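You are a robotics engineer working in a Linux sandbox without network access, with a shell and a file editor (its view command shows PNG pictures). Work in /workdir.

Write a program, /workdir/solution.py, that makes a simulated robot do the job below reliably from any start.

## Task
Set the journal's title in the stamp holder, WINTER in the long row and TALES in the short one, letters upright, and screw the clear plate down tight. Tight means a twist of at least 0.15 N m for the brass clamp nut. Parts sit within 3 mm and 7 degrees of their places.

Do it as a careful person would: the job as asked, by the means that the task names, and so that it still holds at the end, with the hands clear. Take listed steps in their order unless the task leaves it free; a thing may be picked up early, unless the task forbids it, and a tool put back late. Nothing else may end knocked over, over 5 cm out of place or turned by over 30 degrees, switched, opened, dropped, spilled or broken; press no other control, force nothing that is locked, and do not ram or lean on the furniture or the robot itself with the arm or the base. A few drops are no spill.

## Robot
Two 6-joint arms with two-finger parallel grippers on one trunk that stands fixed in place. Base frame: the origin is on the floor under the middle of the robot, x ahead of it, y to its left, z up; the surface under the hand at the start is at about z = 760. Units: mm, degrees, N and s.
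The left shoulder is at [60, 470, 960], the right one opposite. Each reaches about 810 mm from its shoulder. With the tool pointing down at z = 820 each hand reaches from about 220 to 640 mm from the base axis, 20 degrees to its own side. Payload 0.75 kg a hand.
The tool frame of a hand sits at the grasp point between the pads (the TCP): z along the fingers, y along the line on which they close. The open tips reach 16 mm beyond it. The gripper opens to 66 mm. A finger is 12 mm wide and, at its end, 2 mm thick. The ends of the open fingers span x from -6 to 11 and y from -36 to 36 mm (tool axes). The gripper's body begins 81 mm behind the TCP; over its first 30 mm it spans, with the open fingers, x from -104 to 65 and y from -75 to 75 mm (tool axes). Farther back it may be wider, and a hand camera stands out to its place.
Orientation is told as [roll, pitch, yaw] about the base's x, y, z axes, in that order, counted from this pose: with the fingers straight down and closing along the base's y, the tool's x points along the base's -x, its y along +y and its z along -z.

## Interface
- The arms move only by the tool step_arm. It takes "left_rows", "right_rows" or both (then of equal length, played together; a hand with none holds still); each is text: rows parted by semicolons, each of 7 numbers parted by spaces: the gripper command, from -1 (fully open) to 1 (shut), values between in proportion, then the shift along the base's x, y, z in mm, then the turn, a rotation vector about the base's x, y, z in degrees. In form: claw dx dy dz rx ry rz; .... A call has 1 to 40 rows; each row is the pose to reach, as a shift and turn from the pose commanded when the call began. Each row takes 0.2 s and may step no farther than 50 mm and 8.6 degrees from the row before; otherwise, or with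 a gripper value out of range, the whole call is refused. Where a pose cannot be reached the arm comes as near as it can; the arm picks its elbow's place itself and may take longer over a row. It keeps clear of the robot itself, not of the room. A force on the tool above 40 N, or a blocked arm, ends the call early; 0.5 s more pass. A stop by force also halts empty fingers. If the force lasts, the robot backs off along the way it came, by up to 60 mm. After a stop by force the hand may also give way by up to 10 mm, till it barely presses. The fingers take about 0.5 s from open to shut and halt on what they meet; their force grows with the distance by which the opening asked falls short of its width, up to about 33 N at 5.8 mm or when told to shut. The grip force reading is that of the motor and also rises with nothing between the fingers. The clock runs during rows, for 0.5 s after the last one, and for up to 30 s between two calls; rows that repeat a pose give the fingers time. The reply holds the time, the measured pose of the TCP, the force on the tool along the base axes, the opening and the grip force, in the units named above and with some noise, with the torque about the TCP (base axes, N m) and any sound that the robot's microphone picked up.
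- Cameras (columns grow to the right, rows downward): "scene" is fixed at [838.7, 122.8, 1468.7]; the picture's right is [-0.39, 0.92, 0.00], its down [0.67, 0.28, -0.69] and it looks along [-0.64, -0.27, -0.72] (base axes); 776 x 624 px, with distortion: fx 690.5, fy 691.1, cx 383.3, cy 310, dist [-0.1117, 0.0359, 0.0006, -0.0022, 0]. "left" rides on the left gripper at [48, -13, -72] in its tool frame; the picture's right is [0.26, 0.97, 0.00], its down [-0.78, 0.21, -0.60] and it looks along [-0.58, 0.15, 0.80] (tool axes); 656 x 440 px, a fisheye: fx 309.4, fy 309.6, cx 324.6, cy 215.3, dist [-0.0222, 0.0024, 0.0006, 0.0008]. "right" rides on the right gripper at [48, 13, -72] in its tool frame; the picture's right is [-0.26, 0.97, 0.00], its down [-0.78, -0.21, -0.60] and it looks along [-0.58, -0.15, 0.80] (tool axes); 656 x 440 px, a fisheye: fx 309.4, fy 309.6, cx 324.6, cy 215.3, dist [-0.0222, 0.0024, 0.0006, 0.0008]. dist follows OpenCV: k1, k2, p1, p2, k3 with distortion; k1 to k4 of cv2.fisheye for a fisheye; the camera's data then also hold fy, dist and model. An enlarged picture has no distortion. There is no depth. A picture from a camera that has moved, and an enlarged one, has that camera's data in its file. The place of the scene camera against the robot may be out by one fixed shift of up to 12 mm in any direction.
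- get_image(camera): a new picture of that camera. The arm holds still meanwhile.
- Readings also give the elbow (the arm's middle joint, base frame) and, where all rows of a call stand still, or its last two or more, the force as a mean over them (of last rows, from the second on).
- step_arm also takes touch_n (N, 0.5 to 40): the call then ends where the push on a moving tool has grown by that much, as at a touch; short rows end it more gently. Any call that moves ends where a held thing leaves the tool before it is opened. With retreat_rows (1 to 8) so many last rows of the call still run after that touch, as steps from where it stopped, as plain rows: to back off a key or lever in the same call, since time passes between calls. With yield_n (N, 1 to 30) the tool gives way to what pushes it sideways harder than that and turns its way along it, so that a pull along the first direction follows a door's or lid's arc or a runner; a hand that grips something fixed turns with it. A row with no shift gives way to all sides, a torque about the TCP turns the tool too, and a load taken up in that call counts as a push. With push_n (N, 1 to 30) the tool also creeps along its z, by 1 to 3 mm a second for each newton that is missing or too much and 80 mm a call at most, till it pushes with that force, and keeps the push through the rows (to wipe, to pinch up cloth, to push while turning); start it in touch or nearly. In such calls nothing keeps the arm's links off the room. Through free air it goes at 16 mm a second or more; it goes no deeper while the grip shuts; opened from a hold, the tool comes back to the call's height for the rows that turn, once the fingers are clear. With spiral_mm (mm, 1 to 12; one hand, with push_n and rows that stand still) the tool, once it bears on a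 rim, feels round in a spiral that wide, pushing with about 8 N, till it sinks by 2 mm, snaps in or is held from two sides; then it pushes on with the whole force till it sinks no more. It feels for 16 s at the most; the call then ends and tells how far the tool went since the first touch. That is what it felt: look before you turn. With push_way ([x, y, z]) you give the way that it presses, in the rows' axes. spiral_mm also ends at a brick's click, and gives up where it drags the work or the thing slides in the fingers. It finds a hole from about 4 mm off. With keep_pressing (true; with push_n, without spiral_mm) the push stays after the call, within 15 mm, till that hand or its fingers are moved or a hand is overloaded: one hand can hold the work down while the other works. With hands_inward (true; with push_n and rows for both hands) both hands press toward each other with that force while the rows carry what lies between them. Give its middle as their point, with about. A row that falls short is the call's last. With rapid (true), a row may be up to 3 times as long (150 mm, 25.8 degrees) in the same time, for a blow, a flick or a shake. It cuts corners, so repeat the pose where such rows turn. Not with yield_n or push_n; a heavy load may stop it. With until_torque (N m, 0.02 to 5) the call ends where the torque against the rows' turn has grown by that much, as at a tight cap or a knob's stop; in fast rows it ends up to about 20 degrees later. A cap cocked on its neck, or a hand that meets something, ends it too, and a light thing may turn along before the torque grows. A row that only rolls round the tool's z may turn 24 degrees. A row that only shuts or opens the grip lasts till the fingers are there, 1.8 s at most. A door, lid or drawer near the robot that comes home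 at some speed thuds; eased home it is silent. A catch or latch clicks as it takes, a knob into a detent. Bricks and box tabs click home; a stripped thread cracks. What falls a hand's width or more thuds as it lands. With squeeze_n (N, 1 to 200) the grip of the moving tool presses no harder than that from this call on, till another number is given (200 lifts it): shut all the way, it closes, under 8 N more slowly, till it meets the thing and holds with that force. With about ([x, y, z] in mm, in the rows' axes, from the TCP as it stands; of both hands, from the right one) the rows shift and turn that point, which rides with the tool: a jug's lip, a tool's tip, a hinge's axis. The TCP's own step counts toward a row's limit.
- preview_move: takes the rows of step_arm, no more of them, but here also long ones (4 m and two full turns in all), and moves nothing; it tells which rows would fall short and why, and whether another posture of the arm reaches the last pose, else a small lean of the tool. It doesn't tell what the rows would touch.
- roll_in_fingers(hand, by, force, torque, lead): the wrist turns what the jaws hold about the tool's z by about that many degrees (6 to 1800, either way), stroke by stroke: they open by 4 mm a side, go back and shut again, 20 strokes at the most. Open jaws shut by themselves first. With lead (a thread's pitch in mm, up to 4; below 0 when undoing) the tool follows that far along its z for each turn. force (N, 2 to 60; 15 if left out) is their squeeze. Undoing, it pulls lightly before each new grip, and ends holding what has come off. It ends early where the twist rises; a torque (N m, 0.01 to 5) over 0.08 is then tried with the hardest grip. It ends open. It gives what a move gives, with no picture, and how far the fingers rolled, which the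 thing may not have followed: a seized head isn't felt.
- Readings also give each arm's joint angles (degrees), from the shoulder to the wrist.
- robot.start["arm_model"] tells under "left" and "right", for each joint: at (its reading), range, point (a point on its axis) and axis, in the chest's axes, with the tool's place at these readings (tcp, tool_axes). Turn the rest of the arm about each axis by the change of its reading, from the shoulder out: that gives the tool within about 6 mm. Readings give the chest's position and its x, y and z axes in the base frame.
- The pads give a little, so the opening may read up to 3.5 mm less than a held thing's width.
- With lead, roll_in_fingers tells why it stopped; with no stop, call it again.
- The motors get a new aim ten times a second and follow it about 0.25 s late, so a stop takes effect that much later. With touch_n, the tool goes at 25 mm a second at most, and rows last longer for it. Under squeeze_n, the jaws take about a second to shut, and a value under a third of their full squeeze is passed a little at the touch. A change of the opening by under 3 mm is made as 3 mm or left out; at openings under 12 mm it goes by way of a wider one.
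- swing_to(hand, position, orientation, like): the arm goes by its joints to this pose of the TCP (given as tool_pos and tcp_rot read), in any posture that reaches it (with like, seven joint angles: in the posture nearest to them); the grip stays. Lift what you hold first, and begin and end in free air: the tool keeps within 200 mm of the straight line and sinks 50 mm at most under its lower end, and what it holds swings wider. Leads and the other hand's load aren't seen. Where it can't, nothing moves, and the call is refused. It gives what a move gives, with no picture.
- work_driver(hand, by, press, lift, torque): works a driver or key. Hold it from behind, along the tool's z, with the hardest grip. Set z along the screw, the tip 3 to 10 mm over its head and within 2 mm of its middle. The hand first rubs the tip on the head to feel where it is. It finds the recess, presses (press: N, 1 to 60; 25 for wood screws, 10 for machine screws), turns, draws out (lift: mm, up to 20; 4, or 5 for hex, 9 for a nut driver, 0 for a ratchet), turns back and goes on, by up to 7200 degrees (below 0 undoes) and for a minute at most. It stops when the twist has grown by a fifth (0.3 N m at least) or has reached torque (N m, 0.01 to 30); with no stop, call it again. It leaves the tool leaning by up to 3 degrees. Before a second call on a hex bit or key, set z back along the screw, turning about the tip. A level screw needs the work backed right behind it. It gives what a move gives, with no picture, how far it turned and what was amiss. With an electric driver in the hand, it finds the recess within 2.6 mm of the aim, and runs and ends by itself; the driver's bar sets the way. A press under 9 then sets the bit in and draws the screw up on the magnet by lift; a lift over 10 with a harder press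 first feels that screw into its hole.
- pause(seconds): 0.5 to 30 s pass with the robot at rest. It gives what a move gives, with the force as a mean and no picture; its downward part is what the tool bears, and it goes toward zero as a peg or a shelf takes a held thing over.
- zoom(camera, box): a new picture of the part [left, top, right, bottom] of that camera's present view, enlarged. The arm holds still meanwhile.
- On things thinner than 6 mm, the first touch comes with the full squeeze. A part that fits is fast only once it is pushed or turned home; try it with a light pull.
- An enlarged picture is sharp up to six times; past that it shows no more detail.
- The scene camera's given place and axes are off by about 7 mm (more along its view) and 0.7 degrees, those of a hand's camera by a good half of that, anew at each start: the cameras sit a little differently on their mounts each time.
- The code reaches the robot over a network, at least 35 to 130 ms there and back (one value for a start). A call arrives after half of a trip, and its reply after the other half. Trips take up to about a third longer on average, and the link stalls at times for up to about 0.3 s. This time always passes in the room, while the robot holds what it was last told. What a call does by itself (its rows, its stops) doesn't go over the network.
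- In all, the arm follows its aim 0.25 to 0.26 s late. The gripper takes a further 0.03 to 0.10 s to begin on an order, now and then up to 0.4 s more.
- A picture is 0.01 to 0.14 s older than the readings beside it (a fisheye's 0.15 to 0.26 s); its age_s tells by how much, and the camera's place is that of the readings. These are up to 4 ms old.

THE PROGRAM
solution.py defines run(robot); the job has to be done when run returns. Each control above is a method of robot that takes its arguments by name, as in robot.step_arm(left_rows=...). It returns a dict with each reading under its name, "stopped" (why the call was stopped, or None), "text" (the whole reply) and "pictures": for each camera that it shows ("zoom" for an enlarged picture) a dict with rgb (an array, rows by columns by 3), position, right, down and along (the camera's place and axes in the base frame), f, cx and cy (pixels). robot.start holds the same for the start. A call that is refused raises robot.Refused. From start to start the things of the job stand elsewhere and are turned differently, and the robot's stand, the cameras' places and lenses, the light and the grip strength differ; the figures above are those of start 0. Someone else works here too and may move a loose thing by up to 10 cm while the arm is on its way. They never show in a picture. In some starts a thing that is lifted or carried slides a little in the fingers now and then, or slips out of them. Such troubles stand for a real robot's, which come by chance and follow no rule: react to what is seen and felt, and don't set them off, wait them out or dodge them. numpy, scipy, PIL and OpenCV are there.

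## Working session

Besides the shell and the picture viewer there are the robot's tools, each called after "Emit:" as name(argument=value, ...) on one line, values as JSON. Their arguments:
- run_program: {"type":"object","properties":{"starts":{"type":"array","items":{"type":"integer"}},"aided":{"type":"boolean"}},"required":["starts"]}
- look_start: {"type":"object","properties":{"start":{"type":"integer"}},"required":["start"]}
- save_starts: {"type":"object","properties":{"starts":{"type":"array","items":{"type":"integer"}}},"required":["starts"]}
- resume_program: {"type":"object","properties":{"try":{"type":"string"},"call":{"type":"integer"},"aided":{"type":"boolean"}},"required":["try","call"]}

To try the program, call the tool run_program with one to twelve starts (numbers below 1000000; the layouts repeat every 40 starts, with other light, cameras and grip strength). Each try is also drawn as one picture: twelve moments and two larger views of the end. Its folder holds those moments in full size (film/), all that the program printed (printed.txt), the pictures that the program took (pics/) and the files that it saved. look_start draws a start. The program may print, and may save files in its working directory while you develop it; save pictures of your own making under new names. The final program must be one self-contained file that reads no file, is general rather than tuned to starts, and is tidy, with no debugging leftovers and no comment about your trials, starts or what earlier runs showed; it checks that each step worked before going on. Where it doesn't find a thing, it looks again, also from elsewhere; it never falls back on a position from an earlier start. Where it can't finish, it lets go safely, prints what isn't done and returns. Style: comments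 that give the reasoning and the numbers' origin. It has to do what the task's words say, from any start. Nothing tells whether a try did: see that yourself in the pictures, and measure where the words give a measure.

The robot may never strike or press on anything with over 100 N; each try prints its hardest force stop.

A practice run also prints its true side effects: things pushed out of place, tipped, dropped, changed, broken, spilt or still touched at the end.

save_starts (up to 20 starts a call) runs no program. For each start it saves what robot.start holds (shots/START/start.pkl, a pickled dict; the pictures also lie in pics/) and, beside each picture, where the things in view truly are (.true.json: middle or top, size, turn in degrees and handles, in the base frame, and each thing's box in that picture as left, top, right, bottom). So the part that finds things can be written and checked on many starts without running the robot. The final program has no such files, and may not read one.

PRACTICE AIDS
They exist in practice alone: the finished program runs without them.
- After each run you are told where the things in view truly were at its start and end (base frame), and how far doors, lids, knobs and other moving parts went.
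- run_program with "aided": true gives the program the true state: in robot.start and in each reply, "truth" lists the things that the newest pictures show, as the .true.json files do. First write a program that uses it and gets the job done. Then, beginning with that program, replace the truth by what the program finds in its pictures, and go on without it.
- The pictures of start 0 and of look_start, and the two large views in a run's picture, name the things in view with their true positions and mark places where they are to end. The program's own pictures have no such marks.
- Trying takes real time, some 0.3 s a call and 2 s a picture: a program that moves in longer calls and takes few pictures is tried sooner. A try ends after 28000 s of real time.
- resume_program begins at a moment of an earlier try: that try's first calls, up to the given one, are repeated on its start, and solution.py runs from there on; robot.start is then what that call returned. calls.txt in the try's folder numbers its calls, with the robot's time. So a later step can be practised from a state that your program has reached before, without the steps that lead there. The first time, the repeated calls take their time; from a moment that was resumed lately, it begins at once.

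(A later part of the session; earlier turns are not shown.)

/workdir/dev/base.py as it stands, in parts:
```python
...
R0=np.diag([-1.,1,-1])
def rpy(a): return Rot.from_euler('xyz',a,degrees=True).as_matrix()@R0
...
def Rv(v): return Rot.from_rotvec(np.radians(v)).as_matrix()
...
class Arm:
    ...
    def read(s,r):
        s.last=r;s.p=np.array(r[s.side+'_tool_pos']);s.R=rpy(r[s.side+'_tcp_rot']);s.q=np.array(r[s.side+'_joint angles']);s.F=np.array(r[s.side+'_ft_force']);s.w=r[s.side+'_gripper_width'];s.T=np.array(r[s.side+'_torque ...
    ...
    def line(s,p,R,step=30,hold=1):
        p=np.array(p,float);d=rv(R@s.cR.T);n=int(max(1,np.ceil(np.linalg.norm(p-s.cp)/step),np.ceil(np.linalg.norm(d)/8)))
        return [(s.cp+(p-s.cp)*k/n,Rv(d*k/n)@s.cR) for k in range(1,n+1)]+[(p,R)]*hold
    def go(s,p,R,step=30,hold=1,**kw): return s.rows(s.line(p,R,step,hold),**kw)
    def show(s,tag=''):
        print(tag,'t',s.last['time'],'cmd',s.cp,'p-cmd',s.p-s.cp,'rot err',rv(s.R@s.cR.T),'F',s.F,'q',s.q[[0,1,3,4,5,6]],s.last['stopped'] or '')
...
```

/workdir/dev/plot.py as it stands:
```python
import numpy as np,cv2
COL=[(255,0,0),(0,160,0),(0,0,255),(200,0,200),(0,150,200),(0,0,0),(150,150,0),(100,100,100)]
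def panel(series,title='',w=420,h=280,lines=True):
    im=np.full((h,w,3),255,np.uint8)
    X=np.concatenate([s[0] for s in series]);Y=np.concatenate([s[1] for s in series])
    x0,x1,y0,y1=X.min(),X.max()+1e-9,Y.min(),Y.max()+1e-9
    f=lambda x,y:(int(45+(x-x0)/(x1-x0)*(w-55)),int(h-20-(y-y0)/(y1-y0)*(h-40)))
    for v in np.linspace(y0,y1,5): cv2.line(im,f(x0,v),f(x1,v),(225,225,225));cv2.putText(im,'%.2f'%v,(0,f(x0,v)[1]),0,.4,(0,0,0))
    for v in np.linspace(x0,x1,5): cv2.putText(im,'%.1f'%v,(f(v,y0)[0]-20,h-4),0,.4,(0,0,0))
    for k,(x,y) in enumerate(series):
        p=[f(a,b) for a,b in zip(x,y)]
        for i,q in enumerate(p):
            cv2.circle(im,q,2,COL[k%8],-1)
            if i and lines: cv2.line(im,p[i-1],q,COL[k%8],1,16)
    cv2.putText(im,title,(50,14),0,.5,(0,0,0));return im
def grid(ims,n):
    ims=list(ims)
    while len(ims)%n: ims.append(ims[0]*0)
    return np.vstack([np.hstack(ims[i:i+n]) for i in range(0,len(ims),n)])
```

View /workdir/dev/p.png

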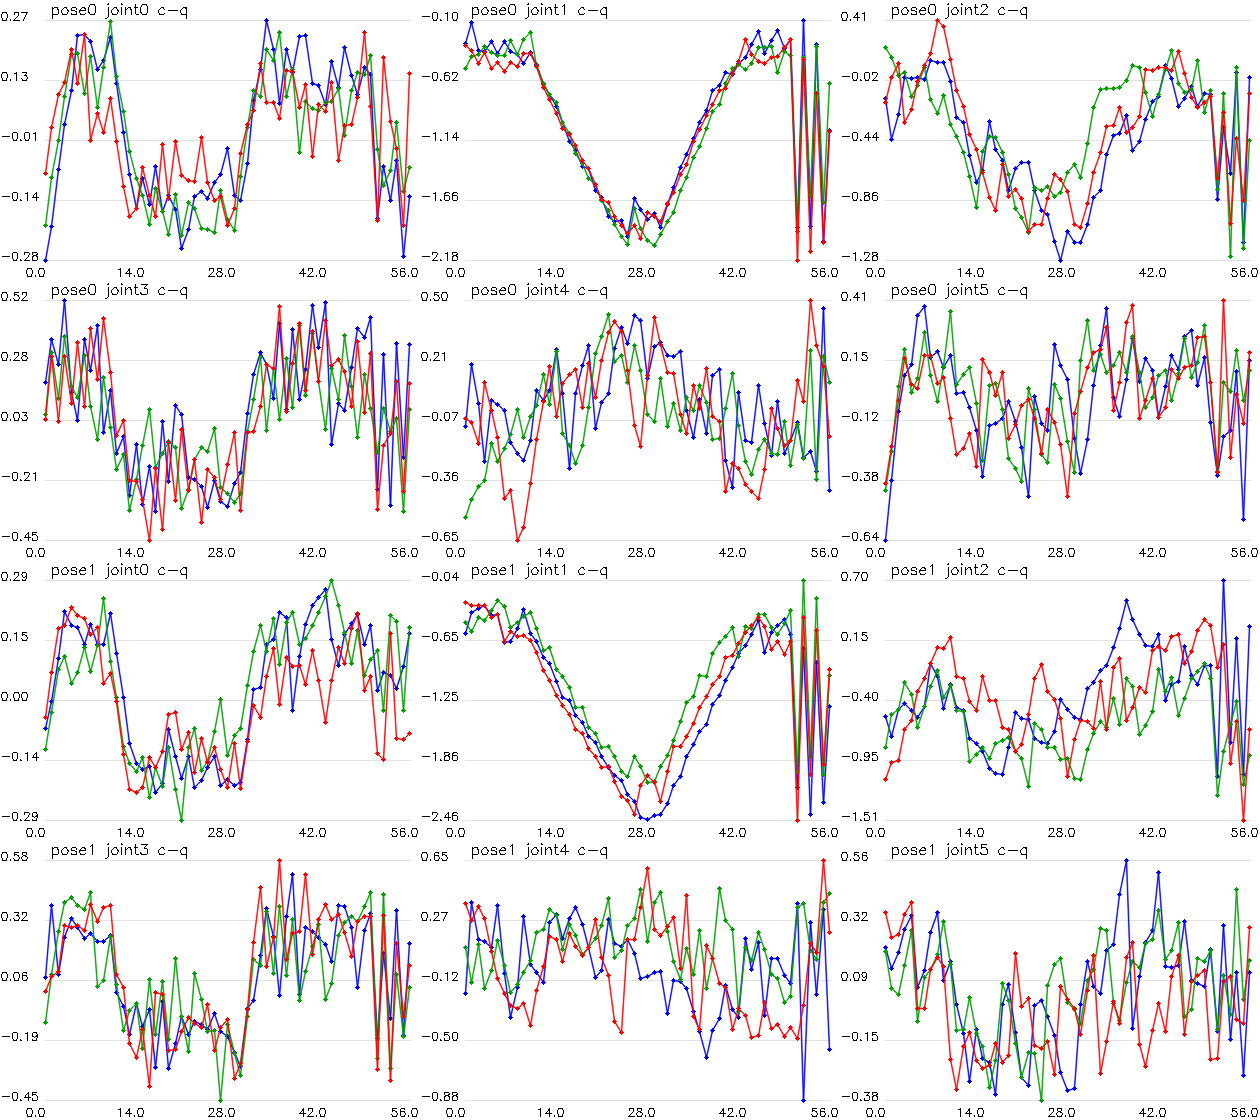

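```bash
cd /workdir; python3 - <<'E'
import sys;sys.path.insert(0,'dev')
from plot import *
import pickle
L=[pickle.load(open(f'runs/006_start{s}/log.pkl','rb')) for s in range(3)]
ims=[]
tau=lambda x: x['J'][:3].T@x['F']*180/np.pi/1000+x['J'][3:].T@x['T']
for j in range(6):
    ims.append(panel([(np.arange(114),np.array([tau(x)[j] for x in l])) for l in L],f'joint{j} tau'))
for j in range(6):
    ims.append(panel([(np.array([x['c'][j]-x['q'][j] for x in l]),np.array([tau(x)[j] for x in l])) for l in L],f'joint{j} tau vs e',lines=False))
for j in range(3):
    ims.append(panel([(np.array([x['c'][j] for x in l[:52]]),np.array([x['q'][j] for x in l[:52]])) for l in L],f'joint{j} q vs c'))
cv2.imwrite('dev/p.png',grid(ims,3))
E
```

```text
(no output)
```

View /workdir/dev/p.png

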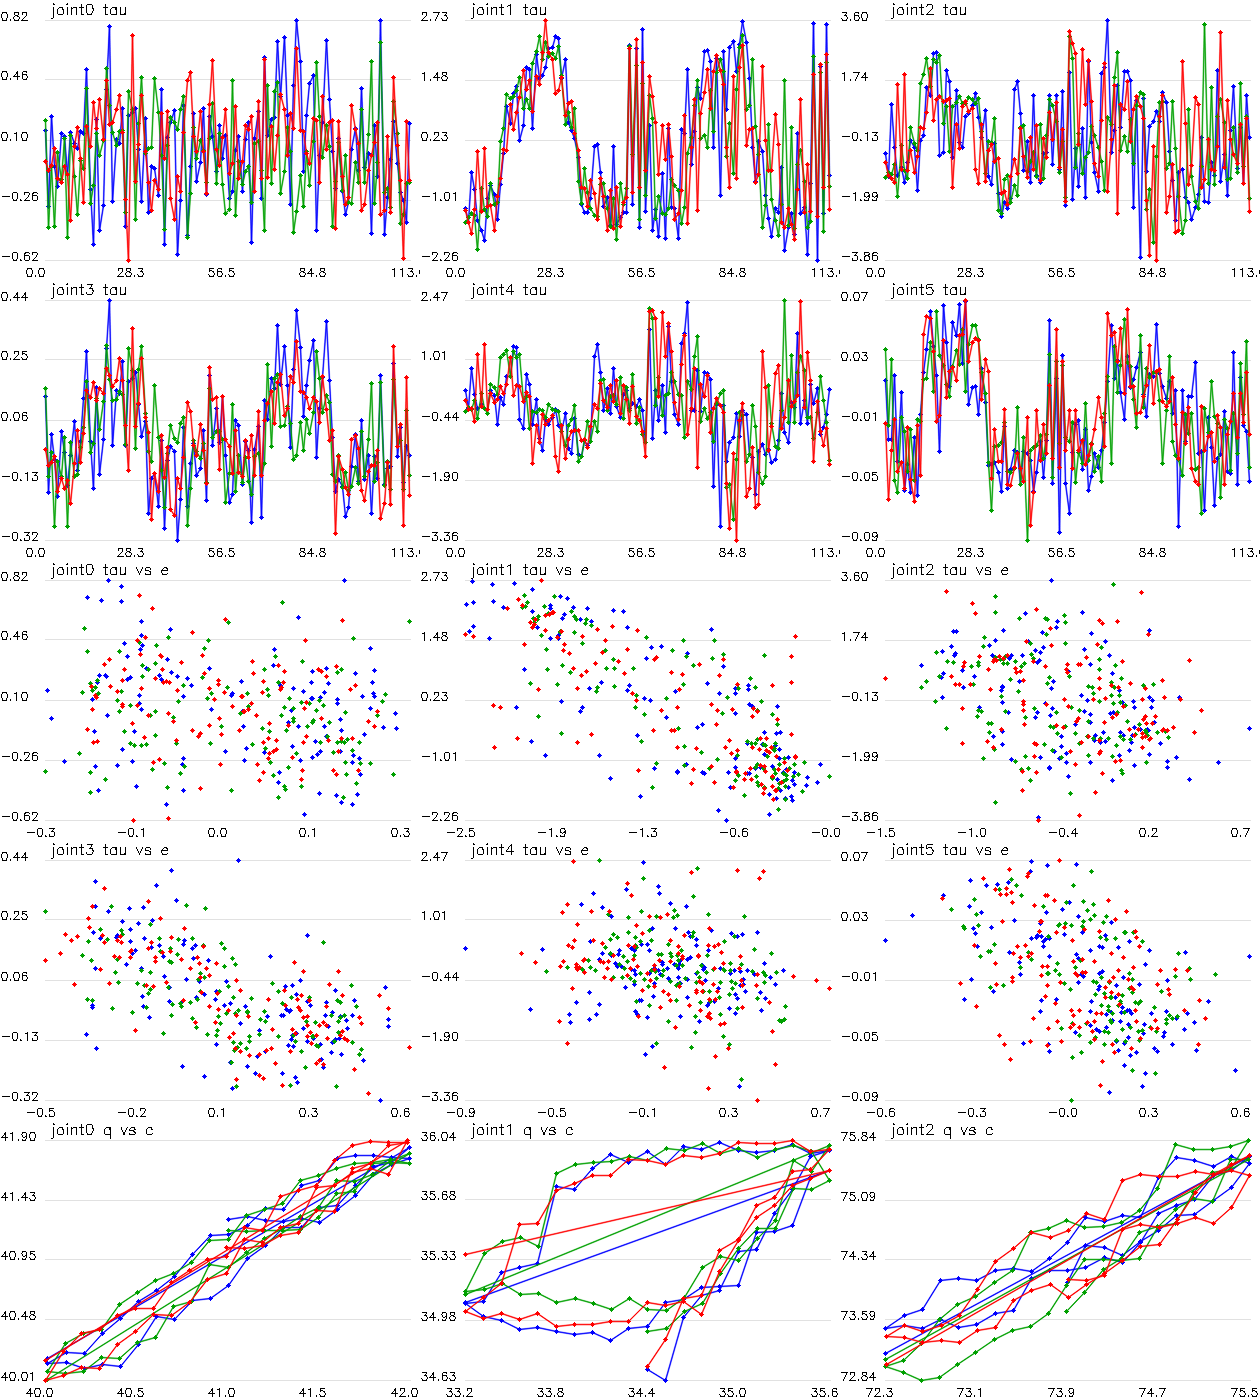

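```bash
cd /workdir; cat >> dev/base.py <<'E'
import cv2
def project(pic,P):
    d=np.asarray(P,float)-pic['position'];x,y,z=d@pic['right'],d@pic['down'],d@pic['along']
    m=pic.get('model')
    if m=='fisheye':
        r=np.hypot(x,y)+1e-9;t=np.arctan2(r,z);k=pic['dist'];s=t*(1+k[0]*t**2+k[1]*t**4+k[2]*t**6+k[3]*t**8)/r;u,v=x*s,y*s
    elif m=='radial':
        u,v=x/z,y/z;k=pic['dist'];r2=u*u+v*v;s=1+k[0]*r2+k[1]*r2*r2+k[4]*r2**3
        u,v=u*s+2*k[2]*u*v+k[3]*(r2+2*u*u),v*s+k[2]*(r2+2*v*v)+2*k[3]*u*v
    else: u,v=x/z,y/z
    return np.stack([pic['cx']+pic['f']*u,pic['cy']+pic.get('fy',pic['f'])*v],-1)
def swing(a,P,o):
    a.read(a.r.swing_to(hand=a.side,position=list(map(float,P)),orientation=list(map(float,o))));a.cp,a.cR=np.array(P,float),rpy(o)
def torpy(R): return Rot.from_matrix(R@R0).as_euler('xyz',degrees=True)
E
cat dev/base.py > solution.py; cat >> solution.py <<'E'
def run(robot):
    sc=robot.start['pictures']['scene']
    def z(P,h=65):
        u,v=project(sc,P);robot.zoom(camera='scene',box=[int(u-h),int(v-h*.8),int(u+h),int(v+h*.8)])
    z([440,-170,785]);z([440,-110,785]);z([325,-346,775],35);z([406,-300,779]);z([448,89,767],40)
    l=Arm(robot,'left');a=Arm(robot,'right')
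    swing(a,[400,-300,1000],[0,0,0])
    swing(l,[470,100,1050],[0,-47,0]);z(l.p-l.R[:,2]*35,80)
    l.g=-1+2*(66-14)/66;l.go(l.cp,l.cR,hold=4);z(l.p-l.R[:,2]*35,80);l.show();print(l.w)
    robot.get_image(camera='left');robot.zoom(camera='left',box=[200,60,460,320])
    R=l.cR@Rv([0,0,90]);l.go(l.cp,R);z(l.p-l.R[:,2]*50,150);z(l.p-l.R[:,2]*35,80)
    swing(l,[300,300,1000],[0,0,0])
    for P in ([440,-140,900],[440,-140,860],[457,-110,845]):
        swing(a,P,[0,0,90]);robot.zoom(camera='right',box=[180,0,480,300])
    a.g=-1+2*(66-14)/66;a.go(a.cp,a.cR,hold=4);robot.zoom(camera='right',box=[180,0,480,300]);print(a.w)
    r=robot.zoom(camera='right',box=[250,0,400,150]);print(r['text'],{k:(v if k!='rgb' else v.shape) for k,v in r['pictures']['zoom'].items()})
    r=robot.zoom(camera='right',box=[0,0,656,440]);print(r['text'],{k:(v if k!='rgb' else v.shape) for k,v in r['pictures']['zoom'].items()})
    try:
        r=robot.zoom(camera='right',box=[180,-50,480,250]);print(r['text'],{k:(v if k!='rgb' else v.shape) for k,v in r['pictures']['zoom'].items()})
    except robot.Refused as e: print(e)
    a.g=-1
    swing(a,[406,-358,900],[0,0,90]);robot.zoom(camera='right',box=[130,0,530,300])
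    swing(a,[406,-358,820],[0,0,94]);robot.zoom(camera='right',box=[130,0,530,400])
E
```

```text
(no output)
```

Emit:
run_program(starts=[0])

```text
start 0: the program ran to its end; ended at 22 s after 31 calls; force stops 0; side effects: none; picture: runs/007_start0/film.png
truly, at the start (base frame, mm): letter a stamp middle [446.0, 147.0, 781.0], turned -137.0 degrees; letter e stamp middle [487.0, 72.0, 781.0], turned 144.0 degrees; letter e stamp middle [416.0, 51.0, 787.0], turned -90.0 degrees; letter i stamp middle [370.0, 153.0, 787.0], turned -90.0 degrees; letter l stamp middle [448.0, 89.0, 767.0], turned 92.0 degrees; letter n stamp middle [370.0, 119.0, 787.0], turned -85.0 degrees; letter r stamp middle [324.0, 153.0, 787.0], turned -90.0 degrees; letter s stamp middle [324.0, 119.0, 787.0], turned -90.0 degrees; letter t stamp middle [324.0, 85.0, 787.0], turned -90.0 degrees; letter t stamp middle [324.0, 51.0, 787.0], turned -90.0 degrees; letter w stamp middle [324.0, 17.0, 787.0], turned -90.0 degrees; clear clamp plate middle [406.0, -358.0, 779.0], turned -86.0 degrees; brass clamp nut middle [325.0, -346.0, 775.0], turned -117.0 degrees; brass clamp nut middle [338.0, -418.0, 775.0], turned -139.0 degrees; letter p stamp middle [370.0, 17.0, 787.0], turned -90.0 degrees; stamp holder middle [440.0, -140.0, 793.0], turned -90.0 degrees
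truly, at the end (base frame, mm): letter a stamp middle [446.0, 147.0, 781.0], turned -137.0 degrees; letter e stamp middle [487.0, 72.0, 781.0], turned 144.0 degrees; letter e stamp middle [416.0, 51.0, 787.0], turned -90.0 degrees; letter i stamp middle [370.0, 153.0, 787.0], turned -90.0 degrees; letter l stamp middle [448.0, 89.0, 767.0], turned 92.0 degrees; letter n stamp middle [370.0, 119.0, 787.0], turned -85.0 degrees; letter r stamp middle [324.0, 153.0, 787.0], turned -90.0 degrees; letter s stamp middle [324.0, 119.0, 787.0], turned -90.0 degrees; letter t stamp middle [324.0, 85.0, 787.0], turned -90.0 degrees; letter t stamp middle [324.0, 51.0, 787.0], turned -90.0 degrees; letter w stamp middle [324.0, 17.0, 787.0], turned -90.0 degrees; clear clamp plate middle [406.0, -358.0, 779.0], turned -86.0 degrees; brass clamp nut middle [325.0, -346.0, 775.0], turned -117.0 degrees; brass clamp nut middle [338.0, -418.0, 775.0], turned -139.0 degrees; small parts board middle [378.0, -360.0, 768.0], turned -86.0 degrees; stamp holder middle [440.0, -140.0, 793.0], turned -90.0 degrees
 t 6.0 cmd [ 470.  100. 1050.] p-cmd [-1.6 -0.8 -6. ] rot err [ 0.49  0.8  -0.09] F [-0.5  0.9  1.3] q [ 54.6  20.   77.5 -43.   59.9  69. ] 
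13.8
14.1
3.23 times; it has an f, cx and cy of its own {'position': array([ 442.4, -161.4,  909.9]), 'right': array([-0.97,  0.25,  0.01]), 'down': array([0.21, 0.78, 0.58]), 'along': array([ 0.14,  0.57, -0.81]), 'f': 999.5, 'cx': 326.3, 'cy': 870.2, 'age_s': 0.244, 'rgb': (656, 656, 3)}
0.49 times; it has an f, cx and cy of its own {'position': array([ 442.4, -161.4,  909.9]), 'right': array([-0.97,  0.25,  0.01]), 'down': array([0.21, 0.78, 0.58]), 'along': array([ 0.14,  0.57, -0.81]), 'f': 152.9, 'cx': 327.8, 'cy': 327.8, 'age_s': 0.241, 'rgb': (656, 656, 3)}
-50 is not a number from 0 to 440
```

```bash
cd /workdir; cat > dev/mont.py <<'E'
import sys,cv2,numpy as np,os
def mont(files,n,size,out='/workdir/dev/p.png'):
    ims=[]
    for f in files:
        im=cv2.imread(f) if isinstance(f,str) else f
        s=size/max(im.shape[:2]);im=cv2.resize(im,None,fx=s,fy=s,interpolation=cv2.INTER_AREA if s<1 else cv2.INTER_CUBIC)
        if isinstance(f,str): cv2.putText(im,os.path.basename(f)[:-4],(3,14),0,.5,(255,0,255),1)
        ims.append(im)
    h=max(i.shape[0] for i in ims);w=max(i.shape[1] for i in ims)
    ims=[cv2.copyMakeBorder(i,0,h-i.shape[0],0,w-i.shape[1],0) for i in ims]
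    while len(ims)%n: ims.append(ims[0]*0)
    cv2.imwrite(out,np.vstack([np.hstack(ims[i:i+n]) for i in range(0,len(ims),n)]))
if __name__=='__main__': mont(sys.argv[3:],int(sys.argv[1]),int(sys.argv[2]))
E
cd runs/007_start0/pics; ls *.png | tr '\n' ' '; python3 ../../../dev/mont.py 3 660 $(ls *.png | grep -v ^000 | head -9); cp ../../../dev/p.png ../../../dev/p1.png;  python3 ../../../dev/mont.py 3 656 $(ls *.png | grep -v ^000 | tail -n +10)
```

```text
000_left.png 000_right.png 000_scene.png 001_zoom.png 002_zoom.png 003_zoom.png 004_zoom.png 005_zoom.png 008_zoom.png 011_zoom.png 012_left.png 013_zoom.png 015_zoom.png 016_zoom.png 020_zoom.png 022_zoom.png 024_zoom.png 027_zoom.png 028_zoom.png 029_zoom.png 031_zoom.png 033_zoom.png 
```

View /workdir/dev/p1.png

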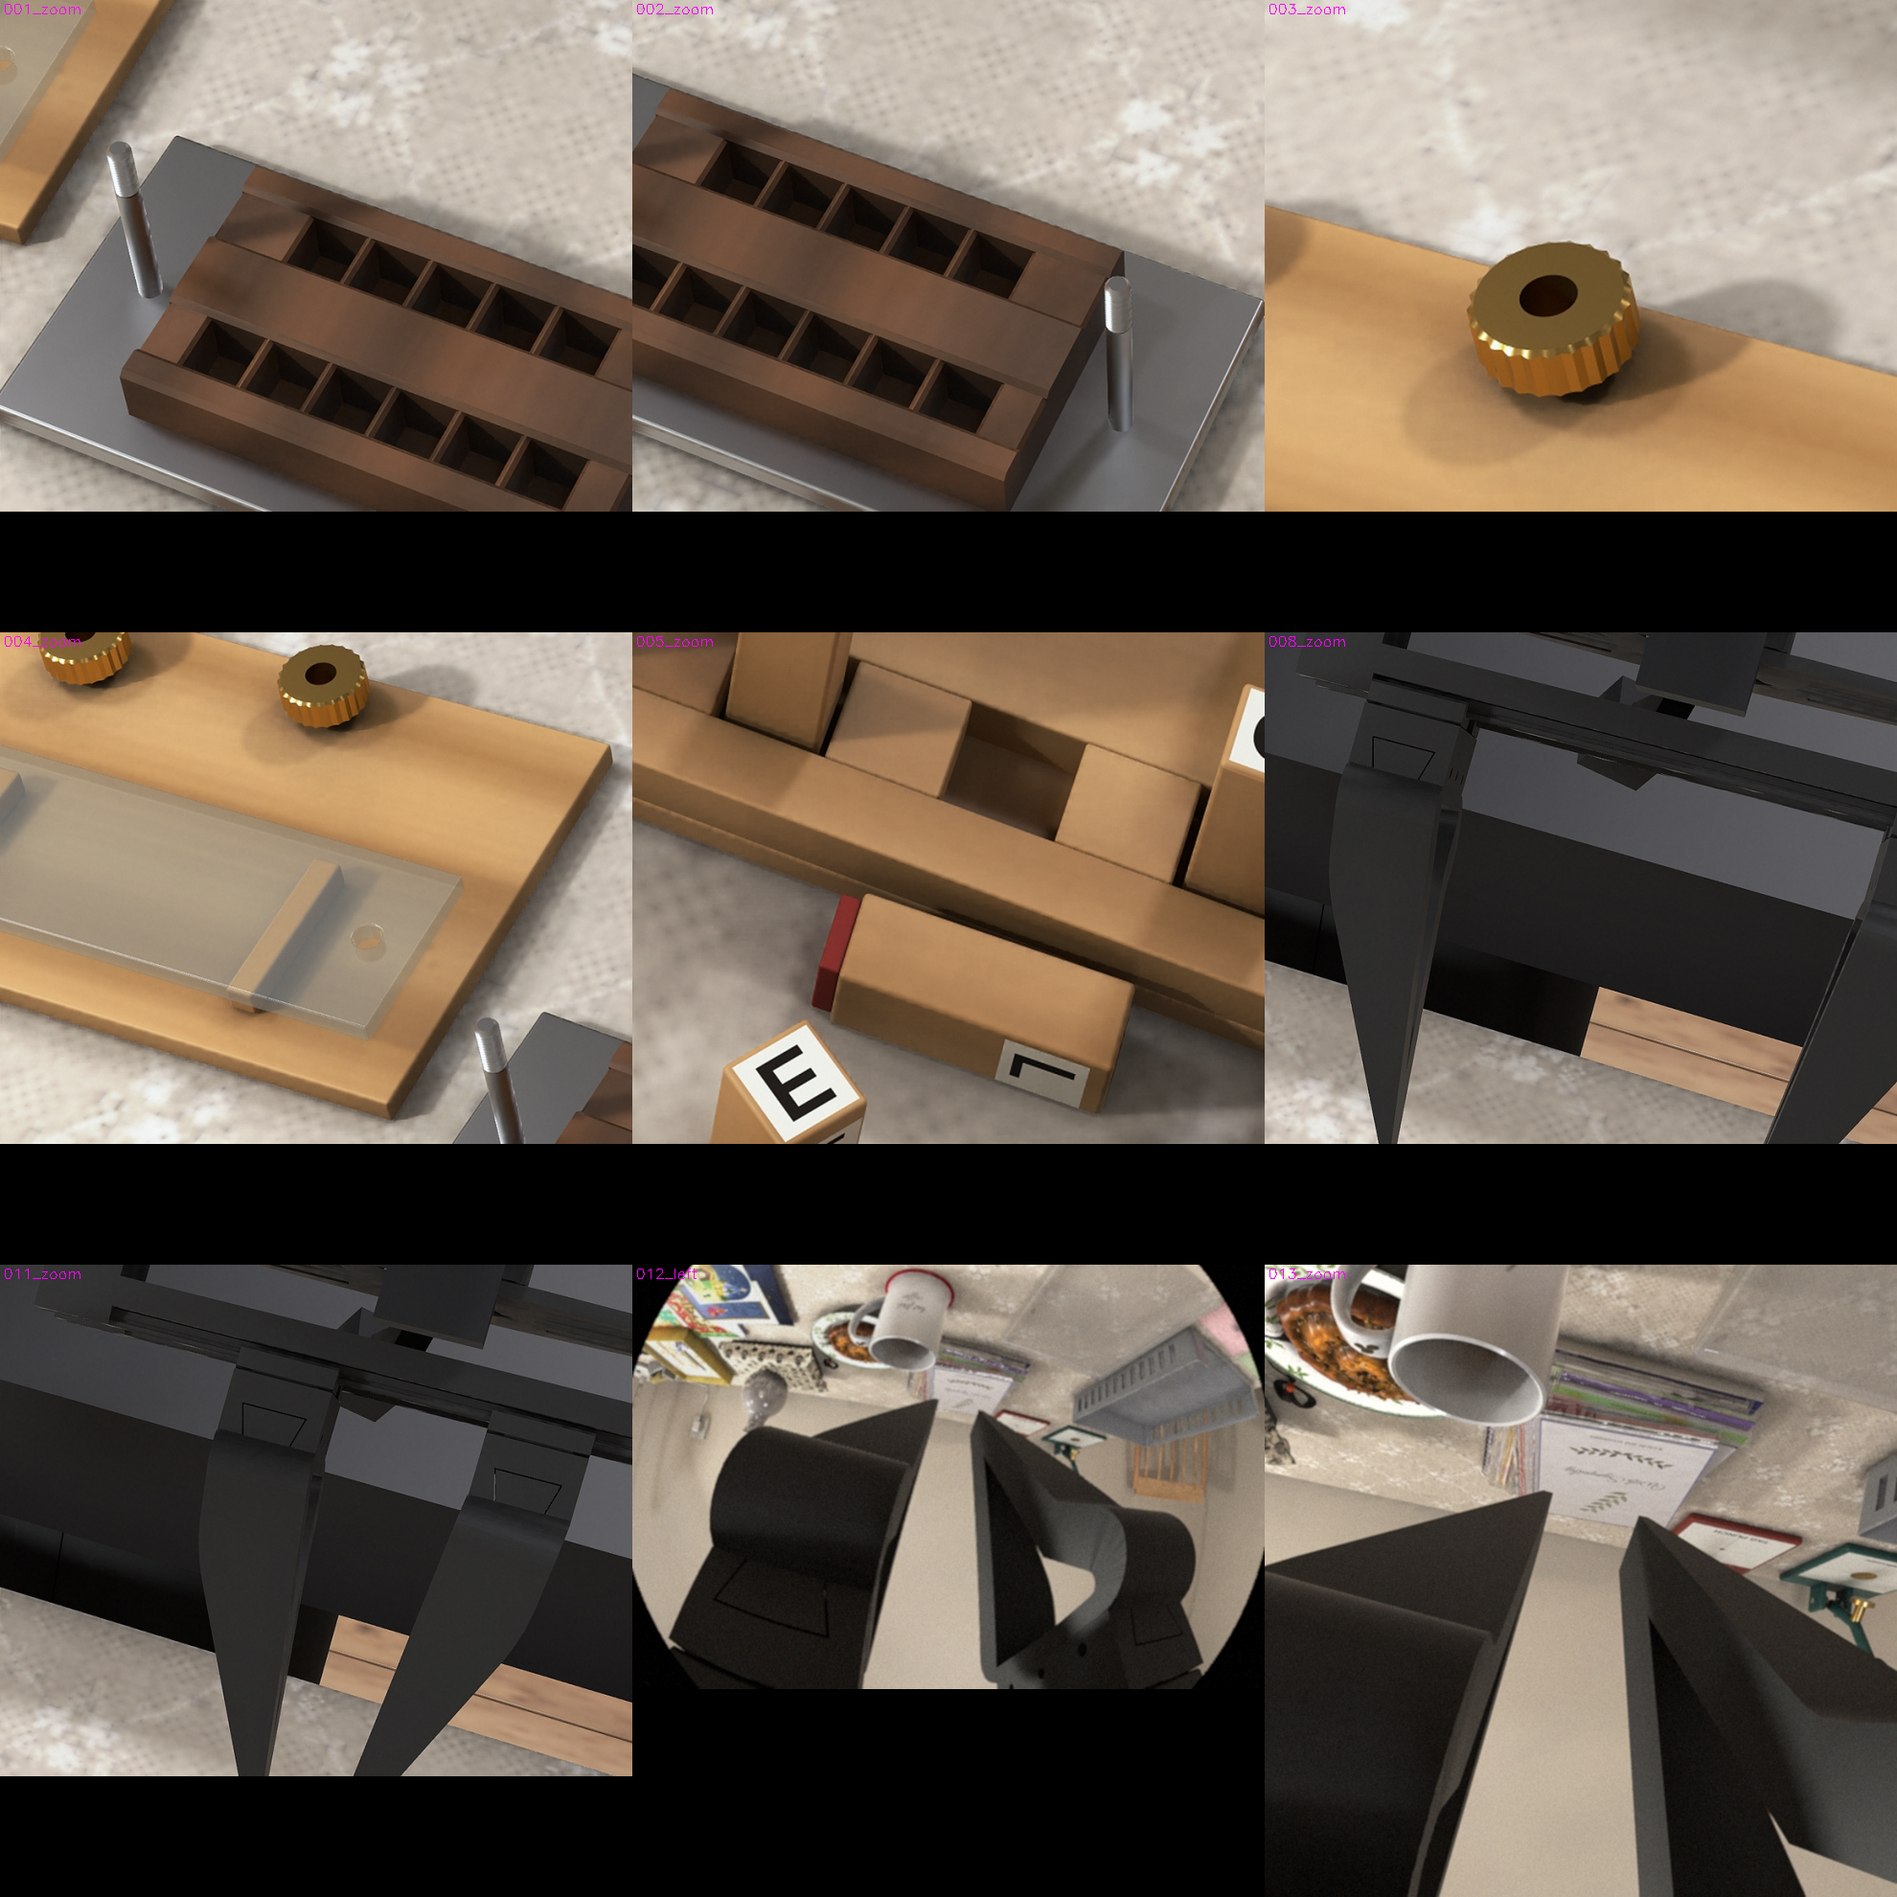

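View /workdir/dev/p.png

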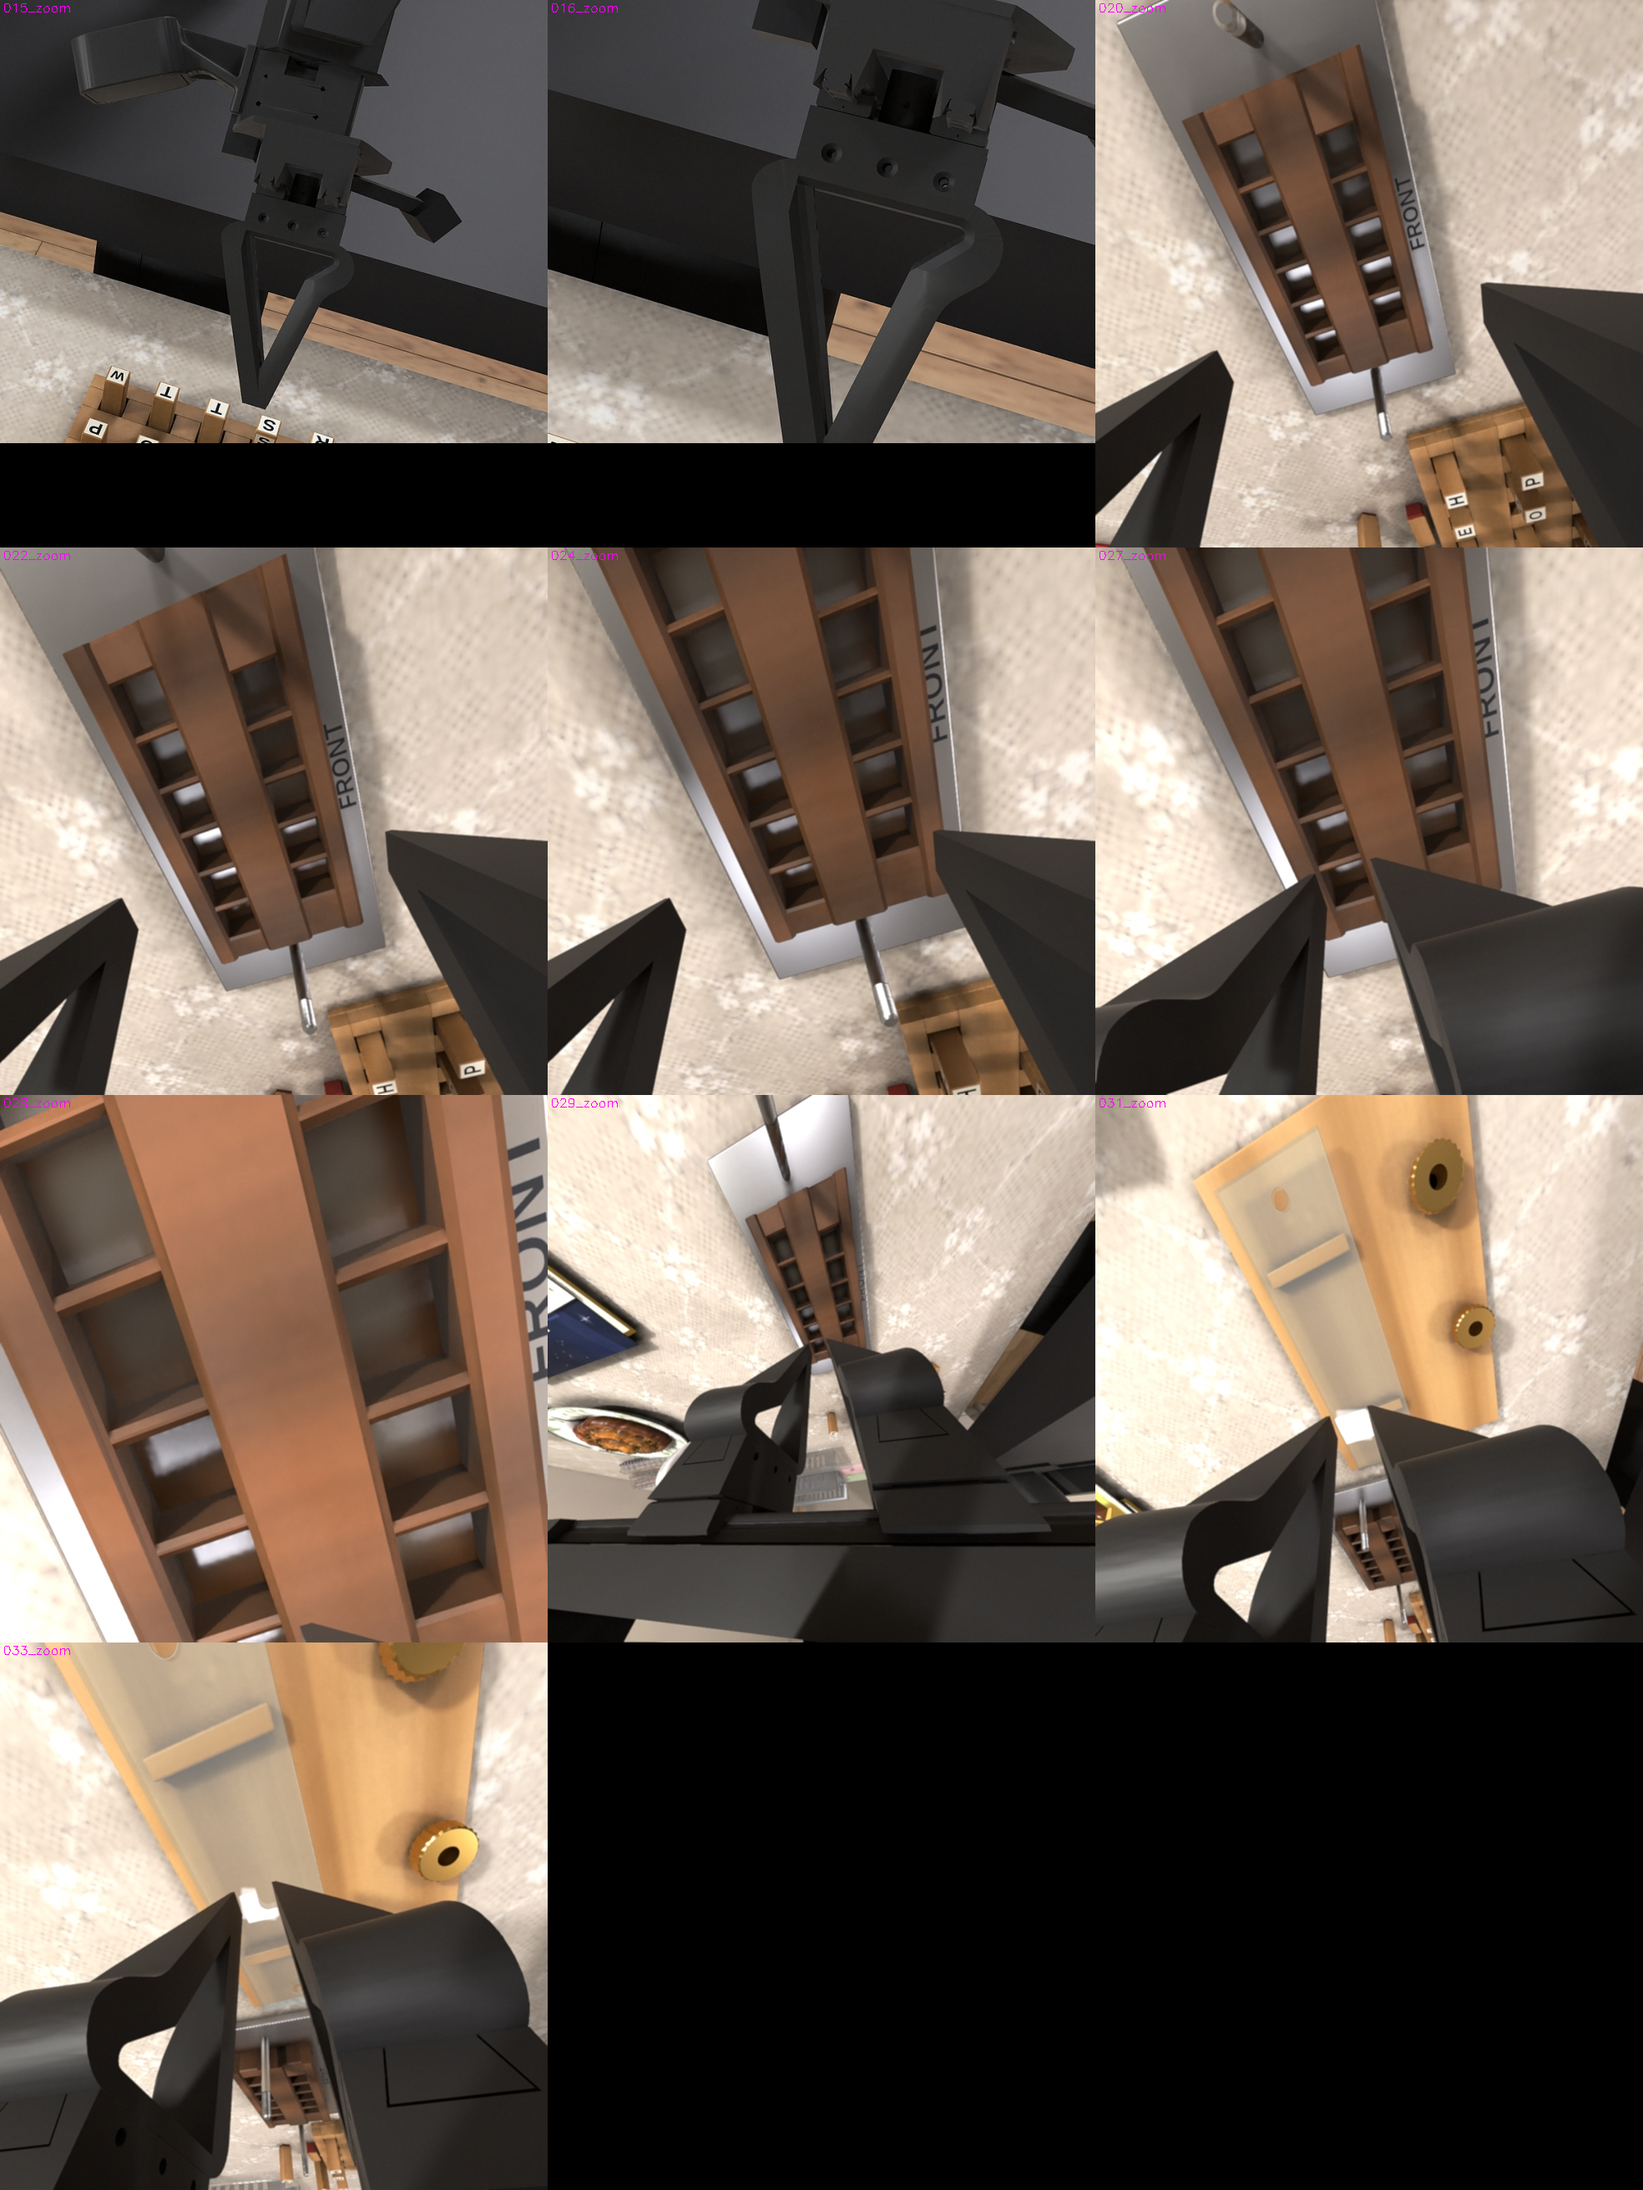

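```bash
cd /workdir; cat > dev/util.py <<'E'
import json,cv2,numpy as np,sys,pickle,glob
sys.path.insert(0,'/workdir/dev')
np.set_printoptions(precision=2,suppress=True,linewidth=200)
def load(f):
    f=f.replace('.png','');d=json.load(open(f+'.json'))
    d={k:(np.array(v,float) if isinstance(v,list) else v) for k,v in d.items()};d['rgb']=cv2.imread(f+'.png')[...,::-1].copy();return d
def crop(im,box,s,out=None,step=20):
    x0,y0,x1,y1=box;c=cv2.resize(np.ascontiguousarray(im[y0:y1,x0:x1,::-1]),None,fx=s,fy=s,interpolation=cv2.INTER_CUBIC)
    for x in range(-(-x0//step)*step,x1,step): X=int((x-x0+.5)*s);cv2.line(c,(X,0),(X,8),(255,0,255));cv2.putText(c,str(x),(X-10,20),0,.35,(255,0,255))
    for y in range(-(-y0//step)*step,y1,step): Y=int((y-y0+.5)*s);cv2.line(c,(0,Y),(8,Y),(255,0,255));cv2.putText(c,str(y),(10,Y+4),0,.35,(255,0,255))
    if out: cv2.imwrite(out,c)
    return c
E
python3 - <<'E'
import sys;sys.path.insert(0,'dev')
from util import *;from base import *
from scipy.optimize import least_squares
p=load('runs/004_start0/pics/002_zoom')
W=np.array([[395,-235,766],[395,-45,766],[485,-45,766],[485,-235,766.]]);uv=np.array([[187,88],[733.5,283],[612,534],[32,308]])
def cam(x):
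    q=dict(p);R=Rv(x[:3]);q['position']=p['position']+x[3:]
    for k in('right','down','along'): q[k]=R@p[k]
    return q
s=least_squares(lambda x:np.r_[(project(cam(x),W)-uv).ravel(),x[:3]/.7,x[3:]/10],np.zeros(6));print(s.x,s.fun);c=cam(s.x)
def back(u,v,z):
    d=c['along']+c['right']*(u-c['cx'])/c['f']+c['down']*(v-c['cy'])/c['f'];return c['position']+d*(z-c['position'][2])/d[2]-[440,-140,0]
print('base bottom',[back(610,544,z) for z in(760,762)])
print('block foot',back(522,460,766),back(144,314,766))
print('stud foot',back(161,215,766),back(615,385,766),'top',back(136,97,826),back(613,270,826))
for z in (784,786,788):
  print(z,'block',back(521,431,z),back(136,284,z),back(531,405,z),back(618,245,z),back(245,111,z))
  print('  far row',[back(*a,z) for a in[(208,236),(185,272),(518,352),(499,390),(254,252),(258,254)]])
  print('  near row',[back(*a,z) for a in[(295,153),(272,189),(545,244),(527,281)]])
E
```

```text
[ -0.57   0.41   0.15 -14.24   0.19 -11.9 ] [-1.19 -0.18  0.22  0.51 -0.14 -0.2   1.06 -0.13 -0.81  0.59  0.21 -1.42  0.02 -1.19]
base bottom [array([ 45.07,  94.35, 760.  ]), array([ 46.04,  94.83, 762.  ])]
block foot [ 33.82  61.87 766.  ] [ 33.77 -63.23 766.  ]
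stud foot [  0.77 -76.96 766.  ] [  0.94  76.35 766.  ] top [  0.84 -75.61 826.  ] [  1.18  77.2  826.  ]
784 block [ 34.8   62.93 784.  ] [ 34.89 -62.26 784.  ] [ 26.16  61.96 784.  ] [-32.97  62.61 784.  ] [-33.2  -64.14 784.  ]
  far row [array([ 11.85, -51.28, 784.  ]), array([ 25.61, -51.11, 784.  ]), array([ 11.9 ,  51.09, 784.  ]), array([ 25.32,  51.5 , 784.  ]), array([ 11.48, -35.83, 784.  ]), array([ 11.64, -34.39, 784.  ])]
  near row [array([-25.13, -42.09, 784.  ]), array([-10.6 , -42.03, 784.  ]), array([-24.82,  42.48, 784.  ]), array([-10.96,  43.13, 784.  ])]
786 block [ 35.84  63.52 786.  ] [ 35.92 -61.29 786.  ] [ 27.23  62.56 786.  ] [-31.73  63.2  786.  ] [-31.96 -63.17 786.  ]
  far row [array([ 12.96, -50.35, 786.  ]), array([ 26.68, -50.18, 786.  ]), array([ 13.01,  51.72, 786.  ]), array([ 26.39,  52.13, 786.  ]), array([ 12.59, -34.94, 786.  ]), array([ 12.75, -33.5 , 786.  ])]
  near row [array([-23.91, -41.19, 786.  ]), array([ -9.42, -41.12, 786.  ]), array([-23.6 ,  43.14, 786.  ]), array([ -9.79,  43.78, 786.  ])]
788 block [ 36.88  64.12 788.  ] [ 36.96 -60.32 788.  ] [ 28.29  63.15 788.  ] [-30.48  63.8  788.  ] [-30.72 -62.19 788.  ]
  far row [array([ 14.07, -49.41, 788.  ]), array([ 27.75, -49.25, 788.  ]), array([ 14.12,  52.35, 788.  ]), array([ 27.46,  52.76, 788.  ]), array([ 13.7 , -34.05, 788.  ]), array([ 13.86, -32.62, 788.  ])]
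  near row [array([-22.7 , -40.28, 788.  ]), array([ -8.25, -40.21, 788.  ]), array([-22.38,  43.8 , 788.  ]), array([ -8.61,  44.44, 788.  ])]
```

```bash
cd /workdir; python3 - <<'E'
import sys;sys.path.insert(0,'dev')
from util import *
g=lambda im:(255*(im/255.)**.6).astype(np.uint8)
a=crop(g(load('runs/007_start0/pics/001_zoom')['rgb']),(130,190,430,530),2)
b=crop(g(load('runs/007_start0/pics/002_zoom')['rgb']),(340,270,640,610),2)
c=crop(g(load('runs/007_start0/pics/024_zoom')['rgb']),(210,300,490,490),2.5)
c=cv2.copyMakeBorder(c,0,a.shape[0]-c.shape[0],0,0,0)
cv2.imwrite('dev/p.png',np.hstack([a,b,c]))
E
```

```text
(no output)
```

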